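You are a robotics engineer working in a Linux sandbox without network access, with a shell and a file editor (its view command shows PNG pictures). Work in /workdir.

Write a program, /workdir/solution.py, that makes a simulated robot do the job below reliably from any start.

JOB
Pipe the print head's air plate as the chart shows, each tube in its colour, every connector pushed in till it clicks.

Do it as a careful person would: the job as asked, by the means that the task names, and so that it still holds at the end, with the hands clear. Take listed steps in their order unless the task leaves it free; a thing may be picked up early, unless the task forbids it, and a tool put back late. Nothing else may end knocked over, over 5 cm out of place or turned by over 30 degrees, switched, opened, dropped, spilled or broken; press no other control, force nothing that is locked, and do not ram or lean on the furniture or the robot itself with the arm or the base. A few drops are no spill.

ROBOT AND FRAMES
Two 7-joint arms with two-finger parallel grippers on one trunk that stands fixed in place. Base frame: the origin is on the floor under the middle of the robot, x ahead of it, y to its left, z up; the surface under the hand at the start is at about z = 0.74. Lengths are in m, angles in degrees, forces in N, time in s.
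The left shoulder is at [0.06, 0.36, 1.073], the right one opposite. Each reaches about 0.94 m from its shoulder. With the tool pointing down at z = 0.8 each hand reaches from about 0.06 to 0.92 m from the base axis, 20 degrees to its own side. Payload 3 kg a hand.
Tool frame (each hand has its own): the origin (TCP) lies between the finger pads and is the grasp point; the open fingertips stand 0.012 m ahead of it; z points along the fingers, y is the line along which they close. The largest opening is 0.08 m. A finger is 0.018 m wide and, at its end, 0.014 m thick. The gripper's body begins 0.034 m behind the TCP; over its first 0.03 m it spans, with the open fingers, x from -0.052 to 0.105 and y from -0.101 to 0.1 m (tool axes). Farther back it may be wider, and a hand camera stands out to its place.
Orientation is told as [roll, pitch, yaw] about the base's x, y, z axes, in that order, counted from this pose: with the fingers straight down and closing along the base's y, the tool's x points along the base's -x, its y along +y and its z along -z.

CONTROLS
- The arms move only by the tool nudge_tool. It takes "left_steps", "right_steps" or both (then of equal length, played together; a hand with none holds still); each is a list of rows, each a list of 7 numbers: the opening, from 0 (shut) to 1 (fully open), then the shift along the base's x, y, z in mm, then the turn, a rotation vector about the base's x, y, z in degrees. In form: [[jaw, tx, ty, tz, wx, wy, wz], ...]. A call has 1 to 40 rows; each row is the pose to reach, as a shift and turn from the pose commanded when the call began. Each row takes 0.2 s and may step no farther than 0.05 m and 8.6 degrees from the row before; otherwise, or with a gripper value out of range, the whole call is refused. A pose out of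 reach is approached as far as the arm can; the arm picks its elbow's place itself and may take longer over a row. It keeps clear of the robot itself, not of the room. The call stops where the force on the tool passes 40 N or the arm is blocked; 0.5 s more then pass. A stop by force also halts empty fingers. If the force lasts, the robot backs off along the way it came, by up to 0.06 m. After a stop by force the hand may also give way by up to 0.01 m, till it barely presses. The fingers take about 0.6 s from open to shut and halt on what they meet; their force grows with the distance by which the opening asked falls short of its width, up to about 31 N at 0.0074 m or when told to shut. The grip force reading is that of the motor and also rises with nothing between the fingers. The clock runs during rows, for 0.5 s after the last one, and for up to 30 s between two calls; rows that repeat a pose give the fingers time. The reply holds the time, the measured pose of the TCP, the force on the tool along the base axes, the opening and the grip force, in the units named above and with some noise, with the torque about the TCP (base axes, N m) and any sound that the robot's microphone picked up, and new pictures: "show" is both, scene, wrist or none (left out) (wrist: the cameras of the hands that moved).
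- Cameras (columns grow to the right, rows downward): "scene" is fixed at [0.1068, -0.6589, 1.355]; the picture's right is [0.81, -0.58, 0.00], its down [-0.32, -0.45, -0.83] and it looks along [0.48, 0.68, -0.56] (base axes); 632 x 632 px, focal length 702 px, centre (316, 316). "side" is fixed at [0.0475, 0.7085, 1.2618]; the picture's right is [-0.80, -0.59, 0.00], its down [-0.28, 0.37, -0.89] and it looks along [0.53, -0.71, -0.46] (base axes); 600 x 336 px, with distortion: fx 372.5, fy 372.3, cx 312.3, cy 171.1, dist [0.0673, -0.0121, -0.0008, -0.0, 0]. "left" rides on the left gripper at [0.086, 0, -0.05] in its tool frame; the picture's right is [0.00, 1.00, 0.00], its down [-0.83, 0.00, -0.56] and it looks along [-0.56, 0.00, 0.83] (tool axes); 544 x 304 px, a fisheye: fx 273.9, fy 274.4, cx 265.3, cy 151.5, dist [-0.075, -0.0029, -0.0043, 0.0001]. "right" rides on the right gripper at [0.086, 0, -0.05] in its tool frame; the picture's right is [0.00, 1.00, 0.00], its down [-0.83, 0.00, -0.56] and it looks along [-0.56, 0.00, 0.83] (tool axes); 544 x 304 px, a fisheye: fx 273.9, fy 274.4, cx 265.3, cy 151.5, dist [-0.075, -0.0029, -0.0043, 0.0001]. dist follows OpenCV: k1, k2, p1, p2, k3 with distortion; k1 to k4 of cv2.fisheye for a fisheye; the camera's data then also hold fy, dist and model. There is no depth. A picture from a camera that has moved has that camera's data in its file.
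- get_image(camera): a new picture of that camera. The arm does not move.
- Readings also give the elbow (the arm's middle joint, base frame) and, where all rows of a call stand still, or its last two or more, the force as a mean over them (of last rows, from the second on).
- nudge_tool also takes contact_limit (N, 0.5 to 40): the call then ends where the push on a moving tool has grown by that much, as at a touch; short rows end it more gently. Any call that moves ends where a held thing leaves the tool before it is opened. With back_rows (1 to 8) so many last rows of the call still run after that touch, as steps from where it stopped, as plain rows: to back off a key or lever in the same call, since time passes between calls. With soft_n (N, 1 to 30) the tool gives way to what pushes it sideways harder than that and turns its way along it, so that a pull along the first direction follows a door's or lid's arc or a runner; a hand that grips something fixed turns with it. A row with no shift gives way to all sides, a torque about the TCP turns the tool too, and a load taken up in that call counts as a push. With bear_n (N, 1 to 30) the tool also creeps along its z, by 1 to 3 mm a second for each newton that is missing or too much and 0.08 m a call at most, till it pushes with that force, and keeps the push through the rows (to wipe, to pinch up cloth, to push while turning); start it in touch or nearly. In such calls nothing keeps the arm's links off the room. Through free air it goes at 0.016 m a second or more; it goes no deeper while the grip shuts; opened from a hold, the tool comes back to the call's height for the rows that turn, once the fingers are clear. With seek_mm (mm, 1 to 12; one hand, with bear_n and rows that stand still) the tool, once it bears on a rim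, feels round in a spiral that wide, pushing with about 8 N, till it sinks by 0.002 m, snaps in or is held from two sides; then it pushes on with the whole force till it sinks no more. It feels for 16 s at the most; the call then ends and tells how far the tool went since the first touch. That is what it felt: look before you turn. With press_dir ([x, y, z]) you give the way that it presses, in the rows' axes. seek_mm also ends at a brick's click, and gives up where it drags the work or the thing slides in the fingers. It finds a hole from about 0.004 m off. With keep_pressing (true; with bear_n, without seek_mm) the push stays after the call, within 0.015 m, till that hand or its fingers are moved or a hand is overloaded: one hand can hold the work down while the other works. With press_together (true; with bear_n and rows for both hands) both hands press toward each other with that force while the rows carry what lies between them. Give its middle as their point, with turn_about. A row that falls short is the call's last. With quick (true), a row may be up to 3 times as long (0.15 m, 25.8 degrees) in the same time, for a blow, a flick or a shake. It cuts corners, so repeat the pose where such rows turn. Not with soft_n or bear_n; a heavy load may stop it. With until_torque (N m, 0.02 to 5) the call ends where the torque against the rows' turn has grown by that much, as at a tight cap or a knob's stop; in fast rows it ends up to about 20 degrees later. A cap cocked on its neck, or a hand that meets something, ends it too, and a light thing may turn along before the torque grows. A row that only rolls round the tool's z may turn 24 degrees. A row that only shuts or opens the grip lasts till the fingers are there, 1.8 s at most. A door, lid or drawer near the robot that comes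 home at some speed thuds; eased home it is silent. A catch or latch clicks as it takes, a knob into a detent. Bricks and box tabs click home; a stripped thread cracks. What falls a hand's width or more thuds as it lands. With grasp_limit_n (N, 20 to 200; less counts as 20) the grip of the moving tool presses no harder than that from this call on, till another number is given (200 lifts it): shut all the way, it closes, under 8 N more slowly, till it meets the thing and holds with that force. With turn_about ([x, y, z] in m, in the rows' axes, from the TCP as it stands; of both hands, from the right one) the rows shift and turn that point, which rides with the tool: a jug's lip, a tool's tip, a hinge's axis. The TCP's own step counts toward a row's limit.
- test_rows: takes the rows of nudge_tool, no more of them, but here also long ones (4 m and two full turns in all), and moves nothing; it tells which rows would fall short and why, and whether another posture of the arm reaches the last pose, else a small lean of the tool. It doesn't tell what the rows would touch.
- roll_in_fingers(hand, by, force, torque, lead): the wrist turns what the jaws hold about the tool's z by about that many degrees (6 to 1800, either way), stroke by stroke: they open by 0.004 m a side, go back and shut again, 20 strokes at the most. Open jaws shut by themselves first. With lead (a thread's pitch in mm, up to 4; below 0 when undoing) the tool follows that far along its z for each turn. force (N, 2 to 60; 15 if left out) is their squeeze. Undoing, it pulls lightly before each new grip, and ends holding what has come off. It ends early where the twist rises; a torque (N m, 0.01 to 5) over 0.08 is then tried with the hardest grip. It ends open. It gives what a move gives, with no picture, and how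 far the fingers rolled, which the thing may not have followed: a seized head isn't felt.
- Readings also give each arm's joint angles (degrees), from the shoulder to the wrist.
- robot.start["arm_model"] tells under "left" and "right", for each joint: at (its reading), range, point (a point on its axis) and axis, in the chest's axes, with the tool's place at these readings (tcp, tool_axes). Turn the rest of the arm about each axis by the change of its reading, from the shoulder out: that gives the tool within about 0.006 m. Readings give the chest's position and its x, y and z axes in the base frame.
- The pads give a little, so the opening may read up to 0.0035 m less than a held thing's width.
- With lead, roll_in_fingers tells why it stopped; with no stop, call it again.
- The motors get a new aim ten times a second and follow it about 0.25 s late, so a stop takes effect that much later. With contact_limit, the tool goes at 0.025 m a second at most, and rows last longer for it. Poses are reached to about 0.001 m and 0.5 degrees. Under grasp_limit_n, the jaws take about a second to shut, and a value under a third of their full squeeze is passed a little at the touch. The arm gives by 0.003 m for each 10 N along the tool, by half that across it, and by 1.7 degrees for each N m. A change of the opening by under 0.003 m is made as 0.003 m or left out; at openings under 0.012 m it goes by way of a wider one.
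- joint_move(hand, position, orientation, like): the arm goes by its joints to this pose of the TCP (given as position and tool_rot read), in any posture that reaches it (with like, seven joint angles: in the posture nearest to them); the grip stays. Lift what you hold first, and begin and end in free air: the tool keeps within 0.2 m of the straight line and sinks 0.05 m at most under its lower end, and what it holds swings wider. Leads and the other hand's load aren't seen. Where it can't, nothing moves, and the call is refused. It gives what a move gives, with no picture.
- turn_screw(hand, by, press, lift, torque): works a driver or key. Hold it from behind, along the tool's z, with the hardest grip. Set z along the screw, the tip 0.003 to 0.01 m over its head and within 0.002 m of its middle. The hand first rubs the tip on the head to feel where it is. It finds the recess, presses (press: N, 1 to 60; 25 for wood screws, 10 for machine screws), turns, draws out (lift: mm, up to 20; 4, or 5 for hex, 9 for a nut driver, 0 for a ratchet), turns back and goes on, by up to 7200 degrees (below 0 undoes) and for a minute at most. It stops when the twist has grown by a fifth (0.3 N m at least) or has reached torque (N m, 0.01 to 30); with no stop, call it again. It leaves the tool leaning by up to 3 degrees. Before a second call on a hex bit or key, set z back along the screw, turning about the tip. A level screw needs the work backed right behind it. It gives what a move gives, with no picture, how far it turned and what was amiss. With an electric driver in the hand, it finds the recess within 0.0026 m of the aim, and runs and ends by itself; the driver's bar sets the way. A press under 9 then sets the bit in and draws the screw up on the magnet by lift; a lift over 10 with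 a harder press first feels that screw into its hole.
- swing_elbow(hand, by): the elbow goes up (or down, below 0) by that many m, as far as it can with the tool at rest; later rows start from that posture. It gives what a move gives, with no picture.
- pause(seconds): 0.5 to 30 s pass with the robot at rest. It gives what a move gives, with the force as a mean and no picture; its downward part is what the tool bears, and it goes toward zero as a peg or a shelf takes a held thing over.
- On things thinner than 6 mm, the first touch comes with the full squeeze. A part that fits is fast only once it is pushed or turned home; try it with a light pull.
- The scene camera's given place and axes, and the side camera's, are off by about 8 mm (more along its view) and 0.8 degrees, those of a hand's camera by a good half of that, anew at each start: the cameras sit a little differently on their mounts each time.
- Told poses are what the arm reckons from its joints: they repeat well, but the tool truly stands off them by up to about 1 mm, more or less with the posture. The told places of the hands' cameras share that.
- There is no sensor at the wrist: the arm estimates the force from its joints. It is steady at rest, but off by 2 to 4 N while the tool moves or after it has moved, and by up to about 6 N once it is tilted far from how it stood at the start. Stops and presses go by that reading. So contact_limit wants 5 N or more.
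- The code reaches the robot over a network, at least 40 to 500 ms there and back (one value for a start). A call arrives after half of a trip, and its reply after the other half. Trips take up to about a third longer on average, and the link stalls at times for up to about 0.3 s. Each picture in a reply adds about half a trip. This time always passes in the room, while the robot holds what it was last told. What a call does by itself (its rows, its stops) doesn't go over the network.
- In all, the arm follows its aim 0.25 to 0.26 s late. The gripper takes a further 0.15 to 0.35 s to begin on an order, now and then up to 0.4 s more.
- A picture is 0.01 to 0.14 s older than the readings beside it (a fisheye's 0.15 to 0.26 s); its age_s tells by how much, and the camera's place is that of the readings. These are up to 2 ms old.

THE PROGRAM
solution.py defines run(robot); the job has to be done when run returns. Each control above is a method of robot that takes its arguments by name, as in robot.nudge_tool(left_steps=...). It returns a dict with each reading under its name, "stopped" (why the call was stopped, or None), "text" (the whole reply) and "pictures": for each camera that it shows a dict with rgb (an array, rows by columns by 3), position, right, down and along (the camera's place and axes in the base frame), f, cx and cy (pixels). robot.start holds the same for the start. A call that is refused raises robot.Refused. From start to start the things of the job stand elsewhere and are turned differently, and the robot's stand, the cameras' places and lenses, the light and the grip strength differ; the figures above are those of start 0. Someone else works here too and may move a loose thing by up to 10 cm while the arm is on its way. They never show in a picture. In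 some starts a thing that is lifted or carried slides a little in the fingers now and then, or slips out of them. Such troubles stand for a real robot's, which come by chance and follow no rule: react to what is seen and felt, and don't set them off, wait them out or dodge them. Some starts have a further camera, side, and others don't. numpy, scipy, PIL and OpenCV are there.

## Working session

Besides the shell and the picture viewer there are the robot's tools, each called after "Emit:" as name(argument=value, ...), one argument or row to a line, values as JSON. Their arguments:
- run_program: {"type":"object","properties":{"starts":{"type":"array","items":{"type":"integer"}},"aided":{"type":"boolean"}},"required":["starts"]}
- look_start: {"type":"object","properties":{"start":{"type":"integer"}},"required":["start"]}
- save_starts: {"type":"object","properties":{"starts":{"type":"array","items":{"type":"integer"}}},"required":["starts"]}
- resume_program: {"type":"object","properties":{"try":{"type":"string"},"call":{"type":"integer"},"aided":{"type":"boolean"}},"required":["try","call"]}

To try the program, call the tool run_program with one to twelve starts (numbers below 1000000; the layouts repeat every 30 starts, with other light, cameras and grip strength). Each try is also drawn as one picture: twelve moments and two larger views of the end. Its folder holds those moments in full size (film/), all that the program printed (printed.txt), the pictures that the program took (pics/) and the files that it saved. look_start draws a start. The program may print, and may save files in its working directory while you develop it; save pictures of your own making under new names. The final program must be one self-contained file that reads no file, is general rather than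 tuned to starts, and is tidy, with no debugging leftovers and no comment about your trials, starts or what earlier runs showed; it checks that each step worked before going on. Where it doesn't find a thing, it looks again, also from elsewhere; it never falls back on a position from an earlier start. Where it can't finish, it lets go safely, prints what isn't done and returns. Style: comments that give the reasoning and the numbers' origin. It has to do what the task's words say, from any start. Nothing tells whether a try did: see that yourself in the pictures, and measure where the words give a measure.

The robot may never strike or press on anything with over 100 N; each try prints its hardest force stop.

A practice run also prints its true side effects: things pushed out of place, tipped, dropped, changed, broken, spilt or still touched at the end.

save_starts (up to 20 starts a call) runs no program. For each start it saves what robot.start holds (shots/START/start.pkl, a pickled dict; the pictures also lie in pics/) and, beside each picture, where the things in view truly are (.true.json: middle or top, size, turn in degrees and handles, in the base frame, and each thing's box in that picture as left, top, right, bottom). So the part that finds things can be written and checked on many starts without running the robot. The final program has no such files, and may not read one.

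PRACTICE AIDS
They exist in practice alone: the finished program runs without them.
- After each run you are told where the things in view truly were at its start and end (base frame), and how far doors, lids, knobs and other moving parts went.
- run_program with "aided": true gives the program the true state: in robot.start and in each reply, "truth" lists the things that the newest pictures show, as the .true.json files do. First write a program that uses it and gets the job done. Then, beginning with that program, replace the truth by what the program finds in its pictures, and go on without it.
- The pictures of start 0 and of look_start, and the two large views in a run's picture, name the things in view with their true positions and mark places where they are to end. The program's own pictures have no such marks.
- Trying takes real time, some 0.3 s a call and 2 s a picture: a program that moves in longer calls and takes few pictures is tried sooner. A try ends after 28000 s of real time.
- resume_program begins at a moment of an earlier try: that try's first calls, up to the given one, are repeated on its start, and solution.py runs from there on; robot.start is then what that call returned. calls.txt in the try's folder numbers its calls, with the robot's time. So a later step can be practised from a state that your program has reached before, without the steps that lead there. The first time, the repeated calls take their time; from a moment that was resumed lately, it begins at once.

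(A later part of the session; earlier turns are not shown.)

View /workdir/v/a.png

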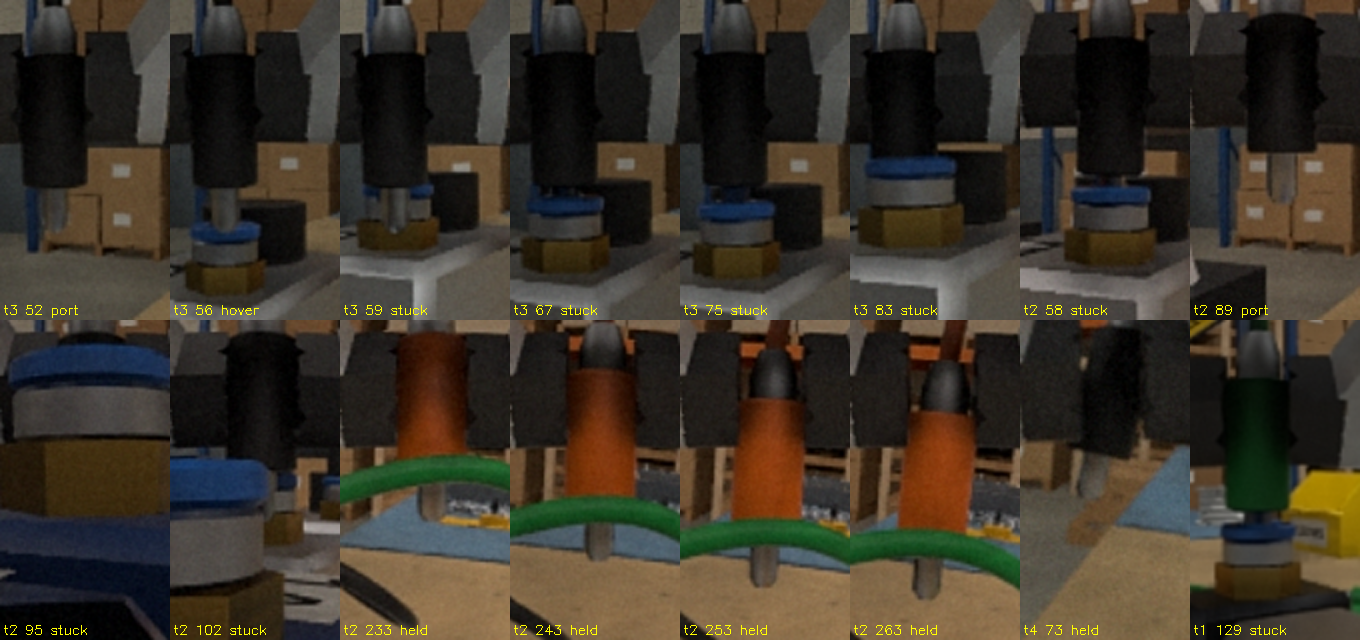

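```bash
cd /workdir && cat build.sh && wc -l src/*.py && cat src/a_geom.py src/b_rig.py
```

```text
#!/bin/sh
# build.sh [exp.py]: the parts, the debugging hooks and an experiment
cd /workdir; cat src/[a-z]_*.py src/dbg.py > core.py; cat core.py $1 > solution.py; python3 -m py_compile solution.py
  103 src/a_geom.py
   82 src/b_rig.py
  129 src/c_plate.py
  146 src/d_table.py
   34 src/dbg.py
  139 src/e_fit.py
  375 src/f_steps.py
 1008 total
import cv2
import numpy as np
from scipy import ndimage
from scipy.optimize import least_squares
from scipy.spatial.transform import Rotation

UP = np.array([0.0, 0.0, 1.0])


# ---------------------------------------------------------------- geometry

def unit(vector):
    vector = np.asarray(vector, float)
    return vector / np.linalg.norm(vector)


def level(bearing):
    """The level direction that lies so many degrees left of straight ahead."""
    return np.array([np.cos(np.radians(bearing)), np.sin(np.radians(bearing)), 0.0])


def bearing_of(vector):
    return np.degrees(np.arctan2(vector[1], vector[0]))


def angle_between(a, b):
    return np.degrees(np.arccos(np.clip(unit(a) @ unit(b), -1, 1)))


def turn(vector):
    """The matrix of a rotation vector in degrees."""
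    return Rotation.from_rotvec(vector, degrees=True).as_matrix()


def turn_from(a, b):
    """The least rotation that takes the direction a to b."""
    axis = np.cross(unit(a), unit(b))
    return turn(axis / max(np.linalg.norm(axis), 1e-9) * angle_between(a, b))


def tool_axes(roll, pitch, yaw):
    """The tool's x, y and z as columns, from an orientation as the robot tells it."""
    return Rotation.from_euler("xyz", [roll, pitch, yaw], degrees=True).as_matrix() @ np.diag([-1.0, 1.0, -1.0])


# ---------------------------------------------------------------- cameras

LENS = np.array([0.086, 0.0, -0.051])       # a hand camera's place in its tool frame
SIGHT = unit([-0.56, 0.0, 0.83])            # and the way it looks


class Picture:
    """A hand camera's picture. trim corrects the camera's told data: a shift (m) and a turn
    (rad) in the camera's own axes."""

    def __init__(self, data, trim):
        self.data = data
        self.rgb = data["rgb"].astype(np.float32)
        self.set_trim(trim)

    def set_trim(self, trim):
        data = self.data
        told = Rotation.from_matrix(np.array([data["right"], data["down"], data["along"]]).T)
        self.eye = np.array(data["position"]) + told.apply(trim[:3])
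        self.axes = (told * Rotation.from_rotvec(trim[3:6])).as_matrix()
        self.focal = np.array([data["f"], data["fy"]])
        self.centre = np.array([data["cx"], data["cy"]])

    def bend(self, angle):
        """The fisheye's image radius, over the angle off its axis."""
        return np.polyval([*self.data["dist"][::-1], 1.0], angle * angle)

    def project(self, points):
        local = (np.asarray(points) - self.eye) @ self.axes
        radius = np.hypot(local[..., 0], local[..., 1]) + 1e-12
        angle = np.minimum(np.arctan2(radius, local[..., 2]), 1.45)
        return self.centre + self.focal * local[..., :2] * (angle * self.bend(angle) / radius)[..., None]

    def shows(self, points, margin=3):
        """Whether points lie in the picture; its corners, past 62 degrees, are black."""
        rows, columns = self.rgb.shape[:2]
        pixel = self.project(points)
        sight = np.asarray(points) - self.eye
        ahead = sight @ self.axes[:, 2] > 0.47 * np.linalg.norm(sight, axis=-1)
        return ahead & np.all((pixel > margin) & (pixel < [columns - 1 - margin, rows - 1 - margin]), axis=-1)

    def sample(self, points, image=None):
        """The image (by default the colours) at a two-dimensional array of points."""
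        pixel = self.project(points).astype(np.float32)
        return cv2.remap(self.rgb if image is None else image, pixel[..., 0], pixel[..., 1],
                         cv2.INTER_LINEAR, borderMode=cv2.BORDER_REPLICATE)


def level_grid(middle, half, step):
    """Points of a level plane round middle; rows run along x and columns along y."""
    x, y = (np.arange(-round(h / step), round(h / step) + 1) * step for h in np.broadcast_to(half, 2))
    return np.stack(np.broadcast_arrays(x[:, None], y[None, :], 0.0), axis=-1) + middle


def view_of(target, distance, axes):
    """The TCP at which a hand so turned has the target in the middle of its picture."""
    return np.asarray(target) - axes @ (LENS + SIGHT * distance)


# ---------------------------------------------------------------- arms

class Trouble(Exception):
    """A step did not work."""


class Rig:
    """The two arms, with the newest readings and the trim of their cameras."""

    def __init__(self, robot):
        self.robot = robot
        self.reply = robot.start
        self.jaw = {hand: 1.0 for hand in ("left", "right")}
        self.trim = {hand: np.zeros(6) for hand in ("left", "right")}
        self.heard = ""

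    def take(self, reply):
        self.reply = reply
        self.heard += " ".join(line for line in reply["text"].splitlines() if line.startswith("heard"))
        dbg.reply(self)  #DBG

    def place(self, hand):
        return np.array(self.reply[hand + "_position"])

    def axes(self, hand):
        return tool_axes(*self.reply[hand + "_tool_rot"])

    def opening(self, hand):
        return self.reply[hand + "_opening"]

    def move(self, goals, hold=0, stride=0.035, swing=8.0, **options):
        """Takes each hand of goals to its (place, axes) on a straight line, both together; None
        keeps either as it is. Rows are reckoned from the measured pose, so errors don't add up.
        stride (m) and swing (degrees) are a row's longest step. options go to nudge_tool and
        ask for a stop, so the move tells whether none came; without them a stop is trouble."""
        paths, count = {}, 1
        for hand, (place, axes) in goals.items():
            shift = np.zeros(3) if place is None else np.asarray(place) - self.place(hand)
            spin = np.zeros(3) if axes is None else Rotation.from_matrix(
                axes @ self.axes(hand).T).as_rotvec(degrees=True)
            count = max(count, int(np.ceil(max(np.linalg.norm(shift) / stride, np.linalg.norm(spin) / swing))))
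            paths[hand] = np.r_[shift * 1000, spin]
        shares, done = [*np.arange(1, count + 1) / count] + [1.0] * hold, 0.0
        while shares:
            part, shares = shares[:40], shares[40:]
            steps = {hand + "_steps": [[self.jaw[hand], *(path * (share - done)).tolist()] for share in part]
                     for hand, path in paths.items()}
            self.take(self.robot.nudge_tool(**steps, **options))
            if self.reply["stopped"]:
                if not options:
                    raise Trouble("a move was stopped: " + self.reply["stopped"])
                return False
            done = part[-1]
        dbg.goal(self, goals)  #DBG
        return True

    def go(self, hand, place=None, axes=None, **options):
        return self.move({hand: (place, axes)}, **options)

    def settle(self, hand, posture):
        """Brings the elbow back to a known posture, from which it wanders off move by move."""
        if np.abs(np.subtract(self.reply[hand + "_joint angles"], posture)).max() > 8:
            self.take(self.robot.joint_move(hand=hand, position=self.reply[hand + "_position"],
                                            orientation=self.reply[hand + "_tool_rot"], like=posture))

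    def set_jaw(self, hand, opening):
        """Opens or shuts the fingers to a width in m; a lone row lasts till they are there."""
        self.jaw[hand] = opening / 0.08
        self.go(hand, hold=3)

    def wait(self, seconds):
        self.take(self.robot.pause(seconds=seconds))

    def look(self, hand):
        """A picture from a hand at rest."""
        reply = self.robot.get_image(camera=hand)
        # The camera's told place and the TCP's reading disagree by a millimetre; moves go by the reading.
        data = reply["pictures"][hand] | {"position": self.place(hand) + self.axes(hand) @ LENS}
        dbg.picture(self, hand, reply, data)  #DBG
        return Picture(data, self.trim[hand])
```

```bash
cd /workdir && cat src/f_steps.py src/dbg.py
```

```text
# ---------------------------------------------------------------- the job

# The chart, from left to right, so that the right hand always comes from the side that has no
# tubes yet. The far port is first: at the second one the tube then leads away from the hand.
CHART = [
    ("black", "AIR", "P"),
    ("green", "SQUEEGEE DOWN", "1A"), ("orange", "SQUEEGEE UP", "1B"),
    ("green", "FLOOD DOWN", "2A"), ("orange", "FLOOD UP", "2B"),
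    ("orange", "LIFT DOWN", "3B"), ("green", "LIFT UP", "3A"),
]
# The bearing on which the right hand stands off each port. It keeps the camera between the
# collars, the fingers off the neighbouring connector and, at the cylinders, the hand off the chart.
APPROACH = {name: -120 for name in PORTS} | {
    "AIR": -65, "P": -65, "1A": -65, "1B": -105, "2A": -65, "2B": -95, "3A": -85, "3B": -95}

SLANT = 38          # between the fingers and a held connector: room for the tube above, the plate below
# The TCP stands this far above a held barrel's middle and off its axis. The fingers reach 15 mm
# below the TCP, the barrel 13 mm below its middle, so the barrel meets the collar first.
GRIP_HEIGHT, GRIP_DEPTH = 0.007, 0.004
# Where a hand pinches a tube, from a barrel's middle: at least, at best and at most. The left hand's
# short end then hangs clear of the plate, and far enough below for the right hand to take it.
HOLD = {"left": (0.103, 0.113, 0.143), "right": (0.043, 0.048, 0.078)}
SPAN = TUBE_LENGTH + 2 * CONNECTOR_HALF     # from one barrel's middle to the other
SAG = 0.031         # the length that a tube takes up in bending from level to hanging
CLEAR = 1.03        # a height over the arches of the fitted tubes, which rise to 0.98
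HEADING = 40        # the way a tube runs in the left hand: about that of the arches
# The left hand then leans to the left of that, round the tube, out of the right hand's way.
OFFERING = turn(level(HEADING) * -42) @ tool_axes(0, 0, HEADING + 180)
HANDOVER = np.array([0.5, -0.02, 1.36])     # both hands reach it, and a tube hangs clear of the arches
PARK = {"left": ([0.46, 0.36, 1.12], tool_axes(0, 0, -90)), "right": ([0.46, -0.2, 1.12], tool_axes(0, -10, 90))}
POSTURE = {"left": [0, -28, 0, 139, 0, 69, -90], "right": [18, -24, 0, 137, 11, 64, -76]}
SIDE = {"left": 1, "right": -1}


def slanted(bearing, slant):
    """A hand that stands off its TCP on a bearing, leaning so many degrees, the camera below."""
    return tool_axes(0, -slant, bearing + 180)


def upright_grip(slant):
    """A connector as it ought to lie in the tool's frame."""
    axes = slanted(0, slant)
    return Connector([-GRIP_DEPTH, 0, -GRIP_HEIGHT] @ axes, -UP @ axes)


def vantage(target, axes, back=0.0):
    """The TCP from which the camera sees a hanging connector from 25 degrees above, against the
    table, and the fingers stay 6 cm short of it."""
    sight = unit(axes @ SIGHT * [1, 1, 0]) * 0.91 - UP * 0.42
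    return target - sight * (0.175 + back) - axes @ LENS


class Piper:
    """The left hand holds a tube so that both connectors hang down; the right hand takes one after
    the other out of the air, upright as they have to go in, and plugs it."""

    def __init__(self, robot):
        self.rig = Rig(robot)
        self.plate = None
        self.seated = {}        # the ports that have clicked, and where each was found

    def holds(self, hand):
        """Shut fingers read 0.0027 on a tube and 0.012 on a barrel."""
        return self.rig.jaw[hand] == 0 and self.rig.opening(hand) > 0.0012

    def park(self, hand):
        rig = self.rig
        if rig.place(hand)[2] < CLEAR:
            rig.go(hand, [*rig.place(hand)[:2], CLEAR + 0.03], stride=0.025)
        rig.go(hand, *PARK[hand])
        rig.settle(hand, POSTURE[hand])

    # ------------------------------------------------------------ looking

    def survey(self):
        """Finds the plate and trims both hand cameras on it."""
        rig, down = self.rig, tool_axes(0, 30, 0)
        dbg.tag = "cal"  #DBG
        self.park("left")
        for spot in ((0.53, -0.08), (0.53, 0.05), (0.53, -0.22), (0.65, -0.08)):
            rig.go("right", view_of([*spot, COLLAR_TOP], 0.37, down), down, hold=2)
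            pictures = {"right": [rig.look("right")], "left": []}
            plate = spot_plate(pictures["right"][0])
            if plate is None:
                continue
            # Each view: the spot on the plate, its distance, and the hand's pitch and yaw.
            for hand, views in (
                    ("right", ((-0.02, -0.07, 0.21, 25, -50), (-0.03, 0.08, 0.21, 25, 10),
                               (-0.02, 0.03, 0.23, -5, 55), (-0.03, -0.08, 0.21, 20, 115))),
                    ("left", ((-0.03, 0.08, 0.23, 15, 50), (-0.03, 0.06, 0.22, 20, -10), (-0.02, 0.05, 0.23, 0, -70)))):
                for x, y, distance, pitch, yaw in views:
                    axes = tool_axes(0, pitch, yaw)
                    rig.go(hand, view_of(plate.at(x, y), distance, axes), axes, hold=2)
                    pictures[hand].append(rig.look(hand))
                rig.go(hand, [0.44, SHOULDER[hand][1], 1.12], PARK[hand][1])
            self.plate = calibrate(rig, plate, pictures)
            if self.plate is not None:
                pickle.dump((self.plate.middle, self.plate.yaw, rig.trim), open("cal.pkl", "wb"))  #DBG
                self.park("left")
                self.park("right")
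                return
        raise Trouble("the plate was not found")

    def locate(self, hand, colour, guess, axes):
        """A hanging connector near guess, from two pictures of a hand so turned."""
        rig = self.rig
        rig.jaw[hand] = 0.8
        dbg.tag = "hang"  #DBG
        for back, reach in ((0.0, 0.04), (0.05, 0.08), (0.0, 0.04)):
            pictures = []
            for side in (0.055, -0.055):
                rig.go(hand, vantage(guess.middle, axes, back) + axes[:, 1] * side, axes, hold=2)
                pictures.append(rig.look(hand))
            spotted, score = spot_connector(pictures, colour, guess, reach)
            fitted, share = fit_connector(pictures, colour, spotted)
            dbg.say("  locate", dbg.n, "off", (fitted.middle - guess.middle) * 1000, "tilt", np.degrees(fitted.axis[:2]), round(score, 2), round(share, 2), dbg.near(fitted.middle))  #DBG
            if score > 0.35 and share > 0.5:
                if back == 0:
                    return fitted
                guess = Connector(fitted.middle, guess.axis)
        raise Trouble(f"no {colour} connector hangs where it should")

    def in_hand(self, colour, held, picture=None):
        """The connector in the right hand, in the tool's frame, measured anew; or None."""
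        place, axes = self.rig.place("right"), self.rig.axes("right")
        seen = measure_held(picture or self.rig.look("right"), colour,
                            Connector(place + axes @ held.middle, axes @ held.axis), axes[:, 1])
        return seen and Connector((seen.middle - place) @ axes * [1, 0, 1], held.axis)

    # ------------------------------------------------------------ fetching a tube

    def pinch(self, hand, colour):
        """Lifts a tube of the colour off that hand's side of the table. Gives how far from a
        barrel's middle it is held, or None if none lies there."""
        rig, side, failed = self.rig, SIDE[hand], []
        middle = np.r_[self.plate.at(0, 0.32 * side)[:2], TABLE]
        neutral = tool_axes(0, 0, -50 * side)       # from here the short way round is never past the wrist's stop
        for _ in range(6):
            axes = tool_axes(0, 25, -90 * side)
            rig.jaw[hand] = 1.0
            dbg.tag = "table"  #DBG
            rig.go(hand, view_of(middle - [0, 0.04 * side, 0], 0.4, axes), axes, hold=2)
            table = TableMap(rig.look(hand), middle, (0.36, 0.24))
            choice = best_pinch(table, self.plate, hand, colour, HOLD[hand], failed)
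            if choice is None:
                return None
            point, yaw, course, from_end = choice
            axes = tool_axes(0, 0, yaw)
            rig.jaw[hand] = PINCH_OPENING / 0.08
            rig.go(hand, [*point[:2], CLEAR + 0.05], neutral)
            rig.go(hand, axes=axes)
            rig.go(hand, [*point[:2], TABLE + 0.12], axes)
            rig.go(hand, [*point[:2], TABLE + 0.06], axes, stride=0.012, hold=2)
            dbg.tag = "over"  #DBG
            # The tube may have been moved since the first picture.
            offset = tube_offset(rig.look(hand), colour, course, axes[:, 1])
            if offset is not None:
                point = point + offset
                rig.go(hand, [*point[:2], TABLE + 0.018], axes, stride=0.005, contact_limit=10)
                # The fingertips, 0.012 ahead of the TCP, have to touch the table to get round a 4 mm tube.
                rig.go(hand, [*point[:2], TABLE + 0.009], axes, stride=0.001, contact_limit=6)
                rig.set_jaw(hand, 0)
                dbg.state(rig, "  pinched")  #DBG
                if self.holds(hand) and rig.opening(hand) < 0.0045:
                    rig.go(hand, [*point[:2], 1.15], axes, stride=0.025)
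                    rig.go(hand, axes=neutral)
                    if self.holds(hand):
                        return from_end
                rig.set_jaw(hand, PINCH_OPENING)
            failed.append(point)
            rig.go(hand, [*point[:2], CLEAR + 0.05], stride=0.025)
            rig.go(hand, axes=neutral)
        raise Trouble(f"the {colour} tube could not be picked up")

    def hand_over(self, colour, from_end):
        """The right hand holds a tube near one end; the left one takes it near the other."""
        rig, bearing = self.rig, 105
        rig.go("right", [*rig.place("right")[:2], HANDOVER[2] - 0.03], stride=0.025)
        rig.go("right", HANDOVER, slanted(-90, 20), stride=0.025)
        hanging = Connector(HANDOVER + [0, -0.03, from_end + 0.016 - SPAN], -UP)
        # Level and with the camera on top, so that the tube lies in the fingers as after a pinch.
        axes = slanted(bearing, 90) @ turn([0, 0, 180])
        rig.go("left", vantage(hanging.middle, axes, 0.06), tool_axes(0, 0, -30))
        rig.go("left", vantage(hanging.middle, axes, 0.03), axes)
        hanging = self.locate("left", colour, hanging, axes)
        point = hanging.middle + UP * HOLD["left"][1] - axes[:, 2] * 0.002
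        rig.jaw["left"] = 0.5
        rig.go("left", point - axes[:, 2] * 0.06, axes)
        rig.go("left", point, axes, stride=0.015, hold=2)
        dbg.tag = "tube"; rig.look("left"); dbg.scene(rig, "hand")  #DBG
        rig.set_jaw("left", 0)
        dbg.state(rig, "  handed")  #DBG
        if not self.holds("left"):
            raise Trouble("the left hand missed the tube")
        # The other end is let go well ahead of the left hand, or it would fall across it.
        rig.go("right", point + level(-85) * 0.13 + UP * 0.13, slanted(-90, 35), stride=0.025)
        rig.go("right", point + level(-85) * 0.15 + UP * 0.02, stride=0.025)
        dbg.scene(rig, "letgo")  #DBG
        rig.set_jaw("right", 0.06)
        rig.go("right", rig.place("right") + [0, -0.07, 0.05])
        rig.go("left", point + [0, 0.08, 0.08], tool_axes(0, 0, -70), stride=0.025)
        dbg.scene(rig, "turned")  #DBG
        self.park("right")
        return HOLD["left"][1]

    def fetch(self, colour):
        """Gets a tube into the left hand. Gives how far from a barrel's middle it is held."""
        from_end = self.pinch("left", colour)
        if from_end is not None:
            return from_end
        self.park("left")
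        from_end = self.pinch("right", colour)
        if from_end is not None:
            return self.hand_over(colour, from_end)
        raise Trouble(f"no {colour} tube was found")

    # ------------------------------------------------------------ plugging

    def take(self, colour, guess, bearing, clearance, tipping):
        """The right hand takes a connector that hangs from the left one. Gives it as it hung and as
        it lies in the tool's frame; the tube, bearing on the hand, tips it by tipping degrees."""
        rig, rise = self.rig, 0.0
        for _ in range(4):
            hanging = self.locate("right", colour, guess, slanted(bearing, 25))
            # The box on the gripper's back, 34 mm wide, would push the tube away. The hand comes rolled
            # and off centre, so that the tube passes beside the box; shutting lines the barrel up.
            aside = level(bearing + 90)
            way = -np.sign((rig.place("left") - hanging.middle) @ aside)
            axes = turn_from(-UP, hanging.axis) @ turn(level(bearing) * -15 * way) @ slanted(bearing, SLANT)
            place = hanging.along(0.001 - GRIP_HEIGHT - rise) + level(bearing) * GRIP_DEPTH + aside * clearance * way
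            rig.jaw["right"] = 0.6
            rig.go("right", place + level(bearing) * 0.05, axes)
            rig.go("right", place, axes, stride=0.01, hold=3)
            rig.set_jaw("right", 0)
            dbg.tag = "held"  #DBG
            held = 0.009 < rig.opening("right") < 0.014 and self.in_hand(colour, upright_grip(SLANT + tipping))
            dbg.held(rig, held)  #DBG
            if held and abs(held.middle @ held.axis - GRIP_HEIGHT) < 0.004:
                return hanging, held
            # A barrel that is not seen in full is too high, past the picture's edge.
            rise += GRIP_HEIGHT - held.middle @ held.axis if held else 0.003
            rig.set_jaw("right", 0.048)
            rig.go("right", place + level(bearing) * 0.05, stride=0.015)
            guess = Connector(hanging.middle, guess.axis)
        raise Trouble("the connector was missed")

    def press_home(self, colour, held, port, axes):
        """Pushes on a connector whose stem has sunk, till it clicks. Gives the connector in the hand."""
        rig = self.rig
        for regrip in (False, True, True):
            if "snap" in rig.heard:
                break
            dbg.tag = "stuck"  #DBG
            held = self.in_hand(colour, held) or held
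            dbg.held(rig, held, port)  #DBG
            barrel = rig.place("right") + rig.axes("right") @ held.middle - port
            # A stem that has slid off the collar stands 9.5 mm from its middle, and takes the barrel along.
            if barrel[2] > CONNECTOR_HALF - 0.0025 or np.linalg.norm(barrel[:2]) > 0.0032:
                break
            if regrip:
                # The port holds the stem, so the fingers can take a new and straight grip.
                rig.set_jaw("right", 0.017)
                held = Connector(upright_grip(SLANT).middle, -UP @ axes)
                rig.go("right", port + UP * barrel[2] - axes @ held.middle, axes, stride=0.002, hold=2, contact_limit=10)
                rig.set_jaw("right", 0)
            # The arm gives 3 mm for each 10 N, so the aim lies that much below the seat.
            rig.go("right", rig.place("right") - UP * (barrel[2] - BARREL_HALF + 0.009), stride=0.001, contact_limit=28, hold=2)
            dbg.held(rig, held, port)  #DBG
        return held

    def plug(self, name, colour, held, escort=None):
        """Plugs the held connector into a port. The left hand keeps the offset escort from the stem."""
        rig, bearing, port = self.rig, APPROACH[name], self.plate.port(name)
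        axes, aim = slanted(bearing, SLANT + 2), np.zeros(3)

        def stem_to(tip, **options):
            goals = {"right": (tip - axes @ held.along(CONNECTOR_HALF), axes)}
            if escort is not None:
                goals["left"] = tip + escort, OFFERING
            rig.move(goals, **options)

        # The second end stays on a leash of 0.33 m, so it goes no higher than it has to.
        stem_to(port + UP * (0.2 if escort is not None else 0.13), stride=0.025)
        # The arm's errors change with its posture, so the port is measured again in this one.
        dbg.tag = "port"  #DBG
        rays = []
        for side in (0.035, -0.035):
            stem_to(port + UP * 0.08 + level(bearing + 90) * side, stride=0.02, hold=2)
            picture = rig.look("right")
            collar = find_collar(picture, port, 0.006)
            if collar is not None:
                rays.append((picture.eye, unit(collar - picture.eye)))
        dbg.say("  port", name, len(rays), (meeting_point(rays, port) - port) * 1000)  #DBG
        port = meeting_point(rays, port)
        stem_to(port + UP * 0.06, stride=0.02)
        for attempt in range(5):
            held = self.in_hand(colour, held, picture) or held
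            if not self.holds("right") or rig.opening("right") < 0.009:
                raise Trouble("the connector slipped out")
            stem_to(port + aim + UP * 0.018, stride=0.01)
            stem_to(port + aim + UP * 0.002, stride=0.004, contact_limit=8, hold=2)
            dbg.tag = "hover"; rig.look("right"); dbg.held(rig, held, port); dbg.state(rig, "  hover")  #DBG
            rig.heard = ""
            if escort is not None:
                rig.go("left", port - UP * 0.005 + escort)
            rig.go("right", hold=4, bear_n=22, seek_mm=4, press_dir=[0, 0, -1])
            dbg.held(rig, held, port)  #DBG
            held, picture = self.press_home(colour, held, port, axes), None
            if "snap" in rig.heard:
                break
            barrel = rig.place("right") + rig.axes("right") @ held.middle - port
            if barrel[2] > CONNECTOR_HALF - 0.0025:
                aim = level(bearing) * 0.0025 * (-1) ** (attempt + 1)
            elif np.linalg.norm(barrel[:2]) > 0.0032:
                # The stem was off on the side where it slid down.
                aim = aim - unit(barrel * [1, 1, 0]) * 0.003
            rig.go("right", rig.place("right") + UP * 0.025, stride=0.003, hold=2, contact_limit=30)
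        else:
            raise Trouble(f"{name} did not click")
        self.seated[name] = port
        self.withdraw(bearing)

    def withdraw(self, bearing):
        """The right hand lets go of a connector at a port and leaves on a bearing."""
        rig = self.rig
        rig.set_jaw("right", 0.022)
        rig.go("right", rig.place("right") + level(bearing) * 0.04 + UP * 0.02, stride=0.005, contact_limit=10)
        rig.go("right", rig.place("right") + [0, -0.01, 0.1], slanted(-85, 25), stride=0.02)

    def pipe(self, colour, first, second):
        rig = self.rig
        from_end = self.fetch(colour)
        # The first end is offered beside the plate, high enough for the right hand to pass over the arches.
        below = Connector([0.48, min(self.plate.middle[1] + 0.27, 0.25), CLEAR], [-0.04, 0, -1])
        station = below.middle - level(HEADING) * 0.035 + UP * (SPAN - from_end - SAG)
        rig.go("left", [*rig.place("left")[:2], station[2]], PARK["left"][1], stride=0.025)
        rig.move({"left": (station, OFFERING), "right": (below.middle + [0.07, -0.22, 0.06], slanted(-60, 25))}, stride=0.025)
        rig.wait(1.5)       # the swing dies down in about 2 s
        hanging, held = self.take(colour, below, -60, 0.007, 2)
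        drop = rig.place("left")[2] - hanging.middle[2]
        # The left arm reaches from 0.5 to 0.885 m so turned; beyond that the tube has to slant.
        port = self.plate.port(first)
        distance = np.linalg.norm((port - SHOULDER["left"])[:2])
        inwards = level(135) * max(distance - np.clip(distance, 0.5, 0.885), -0.06)
        # It goes along on the left, clear of the right wrist, with some slack in the tube.
        self.plug(first, colour, held, level(65) * 0.05 + inwards + UP * (drop - 0.005))
        # The second end is offered to the right of the last arch. It hangs 48 mm out and 14 degrees aslant.
        outwards = level(HEADING + 180)
        place = port + outwards * 0.03 + inwards + UP * (drop + 0.001)
        guess = Connector(place + outwards * 0.047 - UP * (SPAN - drop - 0.052), outwards * 0.25 - UP)
        rig.go("right", guess.middle + level(-80) * 0.12 + UP * 0.03, slanted(-80, 25))
        rig.go("left", place, OFFERING, stride=0.015)
        rig.wait(1.5)
        hanging, held = self.take(colour, guess, -80, 0.002, 4)
        rig.set_jaw("left", 0.03)
        rig.go("left", place - rig.axes("left")[:, 2] * 0.03, stride=0.02)
        rig.go("left", place + level(115) * 0.13 + UP * 0.1, turn(level(HEADING) * 25) @ OFFERING)
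        self.park("left")
        self.plug(second, colour, held)
        self.park("right")
        dbg.tag = "done"; rig.look("right")  #DBG


def run(robot):
    piper = Piper(robot)
    try:
        piper.survey()
        for colour, first, second in CHART:
            dbg.state(piper.rig, f"== {first}")  #DBG
            piper.pipe(colour, first, second)
    except Trouble as trouble:
        print("not done:", trouble)
        dbg.say("TROUBLE", trouble); dbg.state(piper.rig, "")  #DBG
    dbg.scene(piper.rig, "end")  #DBG
import pickle, time, os
class dbg:
    n=0; t0=time.time(); truth=[]; tag=''; out=None
    def say(*a):
        s=' '.join(str(x.round(3 if np.abs(x).max()<1.5 else 1).tolist()).replace(', ',',') if isinstance(x,np.ndarray) else str(round(float(x),4)) if isinstance(x,(float,np.floating)) else str(x) for x in a)
        if os.path.basename(os.getcwd())=='workdir': print(s)
        else: open('log.txt','a').write(s+'\n')
    def reply(rig):
        r=rig.reply; dbg.n+=1
        if 'truth' in r and r['truth']: dbg.truth=r['truth']
        h=[l for l in r['text'].splitlines() if l.startswith('heard')]
        if r['stopped'] or h: dbg.say('   call',dbg.n,r['clock'],'STOP',str(r['stopped'])[11:80],h)
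    def goal(rig,goals):
        for h,(p,R) in goals.items():
            e=0 if p is None else np.linalg.norm(rig.place(h)-p); a=0 if R is None else np.degrees(Rotation.from_matrix(R@rig.axes(h).T).magnitude())
            if e>0.004 or a>2: dbg.say('   call',dbg.n,'OFF',h,round(e,4),round(a,1),np.round(rig.reply[h+'_joint angles']).astype(int))
    def picture(rig,hand,r,data):
        dbg.n+=1
        if r.get('truth'): dbg.truth=r['truth']
        pickle.dump(dict(data=data,trim=rig.trim[hand],hand=hand,tag=dbg.tag,truth=r.get('truth'),reply={k:v for k,v in rig.reply.items() if k not in('pictures','truth','arm_model')}),open(f'p{dbg.n:03d}.pkl','wb'))
    def state(rig,t):
        r=rig.reply
        dbg.say(t,'call',dbg.n,'t',r['clock'],'real',int(time.time()-dbg.t0),*[f"{h[0]} {rig.place(h).round(3).tolist()} {np.round(r[h+'_tool_rot']).astype(int).tolist()} op {rig.opening(h)} q {np.round(r[h+'_joint angles']).astype(int).tolist()}".replace(', ',',') for h in('left','right')])
    def scene(rig,name):
        r=rig.robot.get_image(camera='scene'); dbg.n+=1; cv2.imwrite(f's{dbg.n:03d}_{name}.png',r['pictures']['scene']['rgb'][...,::-1])
    def near(p):
        ts=[t for t in dbg.truth if 'connector' in t['name']]
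        if not ts: return ''
        t=min(ts,key=lambda t:np.linalg.norm(np.array(t['centre'])-p)); d=np.array(t['centre'])-p
        return f"true {(d*1000).round(1).tolist()} tilt {t['tilt']}" if np.linalg.norm(d)<.03 else ''
    def held(rig,held,port=None):
        p,R=rig.place('right'),rig.axes('right')
        if not held: return dbg.say('   held none',dbg.n,dbg.near(p),'op',rig.opening('right'))
        dbg.say('   held',dbg.n,np.array([held.middle@held.axis,held.middle@np.cross([0,1,0],held.axis)])*1e3+0.,*([] if port is None else ['tip',(p+R@held.along(CONNECTOR_HALF)-port)*1000,rig.heard[7:]]),dbg.near(p+R@held.middle),'op',rig.opening('right'))
```

```bash
cd /workdir && cat src/e_fit.py src/d_table.py
```

```text
# ---------------------------------------------------------------- a connector in the air

class Connector:
    """The middle of a connector's barrel, and the way its stem points."""

    def __init__(self, middle, axis):
        self.middle, self.axis = np.asarray(middle, float), unit(axis)

    def along(self, distance):
        return self.middle + np.multiply.outer(distance, self.axis)

    def facing(self, picture):
        """The two directions square to the axis: across the picture, and towards the camera."""
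        across = unit(np.cross(self.axis, picture.eye - self.middle))
        return across, np.cross(across, self.axis)

    def changed(self, change):
        return Connector(self.middle + change[:3], self.axis + change[3:])


def colour_map(picture, colour):
    """The likeness of each pixel. A black barrel has a quarter of the table's brightness, and the
    metal at its ends over a half."""
    brightness = np.percentile(picture.rgb.mean(axis=-1), 70)
    if colour == "black":
        return np.clip(np.log(brightness / (picture.rgb.max(axis=-1) + 1)) / np.log(5), 0, 1).astype(np.float32)
    return likeness(picture.rgb, colour, brightness)


def spot_connector(pictures, colour, guess, reach):
    """The place within reach of guess where every picture has a barrel's patch of the colour,
    with other colours at its sides and ends. Gives the connector and its score, up to 1."""
    likes = [colour_map(picture, colour) for picture in pictures]
    for reach, step in ((reach, 0.003), (0.005, 0.001)):
        span = np.arange(-reach, reach + step / 2, step)
        places = guess.middle + np.stack(np.meshgrid(span, span, span), axis=-1).reshape(len(span) ** 2, -1, 3)
        scores = []
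        for picture, like in zip(pictures, likes):
            across = guess.facing(picture)[0]

            def mean_at(alongs, acrosses):
                return np.mean([picture.sample(places + (a * guess.axis + b * across) / 1000, like)
                                for a in alongs for b in acrosses], axis=0)

            sides = np.maximum(mean_at((-7, 0, 7), (-10,)), mean_at((-7, 0, 7), (10,)))
            fit = mean_at((-10, -4, 4, 10), (-3, 3)) - (sides + mean_at((-16, 16), (-4, 0, 4))) / 2
            scores.append(fit * picture.shows(places))
        score = (np.min(scores, axis=0) + np.mean(scores, axis=0)) / 2
        guess = Connector(places.reshape(-1, 3)[score.argmax()], guess.axis)
    return guess, score.max()


# The sides of a connector's outline: where along the axis, the radius there, and whether it has
# the tube's colour. Stem and tube lie far from the middle, so they tell the tilt best.
SIDES = np.array([(at, BARREL_RADIUS, 1) for at in np.linspace(-0.0105, 0.0105, 12)]
                 + [(at, STEM_RADIUS, 0) for at in np.linspace(0.017, 0.0205, 5)]
                 + [(at, TUBE_RADIUS, 1) for at in np.linspace(-0.026, -0.031, 6)])


def outline(connector, picture, reference):
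    """Points on the outline as a picture sees it, the way out of the connector at each, and
    whether it has the tube's colour there. reference settles which rims are on the outline."""
    across, front = connector.facing(picture)
    parts = []
    for way in (-1, 1):
        parts.append((connector.along(SIDES[:, 0]) + way * SIDES[:, 1:2] * across, way * across, SIDES[:, 2]))
        # Of an end that faces the camera, the far rim is the outline; the metal hides its middle.
        far = way * reference.axis @ (picture.eye - reference.along(way * BARREL_HALF)) > 0
        angles = np.radians([-60, -52, 52, 60] if far else [-45, -27, -9, 9, 27, 45])[:, None]
        rim = np.sin(angles) * across + np.cos(angles) * (-front if far else front)
        parts.append((connector.along(way * BARREL_HALF) + BARREL_RADIUS * rim, way * connector.axis, np.ones(len(rim))))
    points = np.concatenate([part[0] for part in parts])
    normals = np.concatenate([np.broadcast_to(part[1], part[0].shape) for part in parts])
    return points, normals, np.concatenate([part[2] for part in parts]) > 0


def find_edges(picture, like, points, normals, coloured, reach):
    """For each point, the pixel within reach along its normal where the colour changes most.
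    Gives the pixels, the normals in the picture, and whether there is an edge of the right kind."""
    pixels = picture.project(points)
    outward = picture.project(points + normals * 1e-4) - pixels
    outward /= np.linalg.norm(outward, axis=1, keepdims=True)
    steps = np.arange(-reach - 2, reach + 2.01, 0.125)
    lines = (pixels[:, None] + outward[:, None] * steps[:, None]).astype(np.float32)
    colours, likes = (cv2.remap(image, lines[..., 0], lines[..., 1], cv2.INTER_CUBIC) for image in (picture.rgb, like))
    change = np.linalg.norm(ndimage.gaussian_filter1d(colours, 5, axis=1, order=1), axis=-1)
    # Only true peaks count, so that the slope of a stronger edge nearby is not taken for one.
    change *= change == ndimage.maximum_filter1d(change, 5, axis=1)
    leaving = likes[:, :-32] - likes[:, 32:]
    strength = change[:, 16:-16] * np.where(coloured[:, None], np.clip(leaving - 0.1, 0, 0.3), 0.3)
    found = (strength.max(axis=1) > 0.05) & picture.shows(points)
    return pixels + outward * steps[16 + strength.argmax(axis=1), None], outward, found


def fit_connector(pictures, colour, start):
    """Fits the outline to its edges in the pictures. Gives the connector and the share of its
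    outline that lies within a pixel of an edge."""
    likes = [colour_map(picture, colour) for picture in pictures]
    # Connectors hang much alike, and a black one's faint edges say less about its tilt than that.
    leeway = np.array([0.01] * 3 + [0.015 if colour == "black" else 0.04] * 3)
    connector, state = start, np.zeros(6)
    for reach in (6, 4, 3, 2, 1.5):
        edges = [find_edges(picture, like, *outline(connector, picture, connector), reach)
                 for picture, like in zip(pictures, likes)]

        def misfit(state):
            moved = start.changed(leeway * state)
            errors = [np.sum((picture.project(outline(moved, picture, connector)[0]) - pixels) * outward, axis=1) * found
                      for picture, (pixels, outward, found) in zip(pictures, edges)]
            return np.concatenate(errors + [0.5 * state])

        result = least_squares(misfit, state, loss="soft_l1", f_scale=0.5)
        state = result.x
        connector = start.changed(leeway * state)
    return connector, np.mean(np.concatenate([found for _, _, found in edges]) & (np.abs(result.fun[:-6]) < 1))


def measure_held(picture, colour, guess, sideways):
    """A connector in the fingers, which keep it in the camera's plane; sideways is that plane's
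    normal. The barrel's ends stand out against the metal: where they are gives its height, and
    how long it looks its distance. None if the barrel is not there in full."""
    front = unit(np.cross(sideways, guess.axis))
    front *= np.sign(front @ (picture.eye - guess.middle))
    alongs = np.arange(-0.03, 0.03, 0.0001)
    line = guess.along(alongs) + front * BARREL_RADIUS
    strip = line[:, None] + np.linspace(-0.0012, 0.0012, 5)[:, None] * sideways
    change = np.linalg.norm(ndimage.gaussian_filter1d(picture.sample(strip).mean(axis=1), 3, axis=0, order=1), axis=1)
    change *= (change == ndimage.maximum_filter1d(change, 5)) * picture.shows(line, margin=1)
    like = ndimage.gaussian_filter1d(picture.sample(strip, colour_map(picture, colour)).mean(axis=1), 3)
    rise = np.roll(like, -9) - np.roll(like, 9)
    length = alongs[None, :] - alongs[:, None]
    score = np.outer(change * np.clip(rise - 0.1, 0, 1), change * np.clip(-rise - 0.1, 0, 1))
    score *= np.abs(length - 2 * BARREL_HALF) < 0.003
    top, bottom = np.unravel_index(score.argmax(), score.shape)
    if score.max() == 0 or like[top:bottom].mean() < 0.5:
        return None
    rims = picture.eye + ((line[top] + line[bottom]) / 2 - picture.eye) * 2 * BARREL_HALF / length[top, bottom]
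    return Connector(rims - front * BARREL_RADIUS, guess.axis)

# ---------------------------------------------------------------- tubes on the table

# A connector, along its axis from the middle of its coloured barrel: a metal stem ahead, a metal
# taper behind, and from there the tube.
BARREL_HALF, BARREL_RADIUS = 0.013, 0.0065
CONNECTOR_HALF, STEM_RADIUS = 0.023, 0.0025
TUBE_RADIUS, TUBE_LENGTH = 0.002, 0.33
CELL = 0.001        # of the table's map


def likeness(rgb, colour, brightness):
    """How much each pixel has a tube's colour, from 0 to 1. Ratios make it independent of the
    light; the table's tan has a red excess of about 0.2, the orange tubes' one of 0.55."""
    red, green, blue = rgb[..., 0], rgb[..., 1], rgb[..., 2]
    if colour == "green":
        value = (green - np.maximum(red, blue)) / (green + 0.1 * brightness) / 0.35
    elif colour == "orange":
        value = ((red - np.maximum(green, blue)) / (red + 0.1 * brightness) - 0.25) / 0.25
    else:
        value = (1.0 - rgb.max(axis=-1) / brightness) / 0.55 - 2 * np.abs(green - red) / brightness
    return np.clip(value, 0, 1).astype(np.float32)


class TableMap:
    """What one picture shows of the table round a place, as seen from straight above."""

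    def __init__(self, picture, middle, half):
        grid = level_grid([middle[0], middle[1], TABLE + 0.004], half, CELL)
        self.corner, self.seen = grid[0, 0], picture.shows(grid)
        rgb = picture.sample(grid)
        # The table is what most of the picture's warm pixels have in common.
        warm = self.seen & (rgb[..., 0] > 1.25 * rgb[..., 2])
        top = np.median(rgb[warm if warm.any() else self.seen], axis=0)
        self.like = {colour: likeness(rgb, colour, top.mean()) * self.seen for colour in ("black", "green", "orange")}
        ratio = np.log((cv2.GaussianBlur(rgb, (0, 0), 1.5) + 2) / (top + 2))
        # A shadow dims all three colours alike and by less than half.
        self.foreign = (np.ptp(ratio, axis=-1) > 0.2) | (ratio.mean(axis=-1) < -0.6)
        self.bulk = cv2.morphologyEx(self.foreign.astype(np.uint8), cv2.MORPH_OPEN, np.ones((21, 21))) & self.seen

    def read(self, image, points):
        cells = (np.asarray(points)[..., :2] - self.corner[:2]) / CELL
        return ndimage.map_coordinates(image, np.moveaxis(cells, -1, 0), order=1, output=np.float32)

    def ridge(self, colour):
        """Bright on thin lines of the colour, dark on areas of it."""
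        like = self.like[colour]
        return like - cv2.morphologyEx(like, cv2.MORPH_OPEN, np.ones((9, 9)))

    def barrels(self, colour):
        """(middle, axis) of each patch of the colour that has a barrel's size."""
        core = cv2.morphologyEx((self.like[colour] > 0.6).astype(np.uint8), cv2.MORPH_OPEN,
                                (disc(-1, 3.6, 1, 4) > 0.01).astype(np.uint8))
        labels, count = ndimage.label(core)
        for label in range(1, count + 1):
            cells = np.argwhere(labels == label)
            spread, axes = np.linalg.eigh(np.cov(cells.T))
            width, length = np.sqrt(12 * spread) * CELL
            if 0.008 < width < 0.019 and 0.018 < length < 0.036:
                yield self.corner + np.r_[cells.mean(axis=0) * CELL, 0], np.r_[axes[:, 1], 0]

    def trace(self, colour, start, direction, length):
        """Follows a tube in steps of 5 mm, keeping the forty best ways, so that it gets across
        places where another tube lies on it. Gives the points and how clearly each is seen."""
        ridge = self.ridge(colour)
        paths, headings, scores = start[None, None], np.radians([bearing_of(direction)]), np.zeros(1)
        bends = np.radians([-26, -16, -8, -3, 0, 3, 8, 16, 26])
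        for _ in range(round(length / 0.005)):
            heading = (headings[:, None] + bends).ravel()
            parent = np.repeat(np.arange(len(paths)), len(bends))
            ahead = paths[parent, -1] + 0.005 * np.stack([np.cos(heading), np.sin(heading), 0 * heading], axis=-1)
            score = scores[parent] + self.read(ridge, ahead) - 1.5 * np.tile(bends, len(paths)) ** 2
            order = np.argsort(-score)
            alike = np.round(np.c_[ahead[order, :2] / 0.001, heading[order] / 0.1])
            keep = order[np.sort(np.unique(alike, axis=0, return_index=True)[1])[:40]]
            paths = np.concatenate([paths[parent[keep]], ahead[keep, None]], axis=1)
            headings, scores = heading[keep], score[keep]
        return paths[0], self.read(ridge, paths[0])

    def tubes(self, colour):
        """For each connector of the colour, the course of its tube, from the end of its taper."""
        for middle, axis in self.barrels(colour):
            starts = [(middle + way * CONNECTOR_HALF, way) for way in (axis, -axis)]
            clarity = [self.trace(colour, *start, 0.04)[1][1:].mean() for start in starts]
            if max(clarity) > 0.3:
                yield self.trace(colour, *starts[np.argmax(clarity)], TUBE_LENGTH - 0.02)


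def box(x_range, y_range, step):
    """Points that fill a level rectangle."""
    x, y = (np.arange(low, high + step / 2, step) for low, high in (x_range, y_range))
    return np.stack(np.broadcast_arrays(x[:, None], y[None, :], 0.0), axis=-1).reshape(-1, 3)


SHOULDER = {"left": np.array([0.06, 0.36, 1.073]), "right": np.array([0.06, -0.36, 1.073])}
PINCH_OPENING = 0.013
# What a hand that points down covers, in its tool's x and y: the open fingers, and its body with
# the camera, which come down to 5 cm over the table.
FINGER_AREA = np.r_[box((-0.011, 0.011), (0.006, 0.022), 0.002), box((-0.011, 0.011), (-0.022, -0.006), 0.002)]
BODY_AREA = np.r_[box((-0.03, 0.03), (-0.105, 0.105), 0.005), box((-0.055, 0.12), (-0.025, 0.025), 0.005)]


def best_pinch(table, plate, hand, colour, from_end, failed):
    """Where best to pinch a tube of the colour, the camera on the side of the longer part. from_end
    is the least, the best and the most distance from a barrel's middle; failed are points that did
    not work. Gives the point, the hand's yaw, the tube's course round the point and that distance."""
    best_cost, best = np.inf, None
    others = np.max([like for name, like in table.like.items() if name != colour], axis=0)
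    near_others, foreign = cv2.dilate(others, np.ones((9, 9))), table.foreign.astype(np.uint8)
    first, wanted, last = (round((distance - CONNECTOR_HALF) / 0.005) for distance in from_end)
    for path, clarity in table.tubes(colour):
        # A gap in the tube that has another colour is a tube lying on top, which would be dragged.
        # A tube that itself lies on another is best taken first.
        covered = np.sum((clarity < 0.3) & (table.read(others, path) > 0.5))
        layer = 1 if covered else -1 if table.read(near_others, path).max() > 0.7 else 0
        for index in range(first, last + 1):
            point = path[index]
            if clarity[:index + 3].mean() < 0.25 or clarity[index - 1:index + 2].min() < 0.2:
                continue
            forward = bearing_of(path[index - 2] - path[index + 2])
            for skew in (0, -12, 12, -24, 24):
                # The wrist turns 164 degrees either way from the middle of its range.
                middle = bearing_of(point - SHOULDER[hand]) + (-45 if hand == "left" else 45)
                yaw = (forward + skew - middle + 180) % 360 - 180 + middle
                axes = tool_axes(0, 0, yaw)
                fingers, body = point + FINGER_AREA @ axes.T, point + BODY_AREA @ axes.T
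                # What is not table in front of the plate is the floor, which is no obstacle.
                blocked = table.read(table.bulk, body) * (body[:, 0] > plate.middle[0] - 0.15)
                cost = (150 * table.read(foreign, fingers).mean() + 150 * blocked.mean()
                        + layer + 0.25 * abs(index - wanted) + 0.04 * abs(skew)
                        + 0.4 * max(abs(yaw - middle) - 140, 0)
                        + 100 * max(np.linalg.norm((point - SHOULDER[hand])[:2]) - 0.74, 0)
                        + sum(4 * (np.linalg.norm(point - other) < 0.015) for other in failed))
                if cost < best_cost:
                    best_cost, best = cost, (point, yaw, path[index - 4:index + 5], CONNECTOR_HALF + 0.005 * index)
    dbg.say("  best", hand, colour, best_cost, *(best or ())[:2], *(best or ())[3:])  #DBG
    return best


def tube_offset(picture, colour, course, across):
    """How far across its course a tube lies in a close picture, or None if it is not there."""
    table, shifts = TableMap(picture, course.mean(axis=0), 0.06), np.arange(-0.008, 0.0081, 0.0005)
    clarity = table.read(ndimage.gaussian_filter(table.ridge(colour), 1), course + shifts[:, None, None] * across)
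    clarity = clarity.mean(axis=1)
    dbg.say("  over", shifts[clarity.argmax()] * 1000, clarity.max())  #DBG
    return shifts[clarity.argmax()] * across if clarity.max() > 0.45 else None
```

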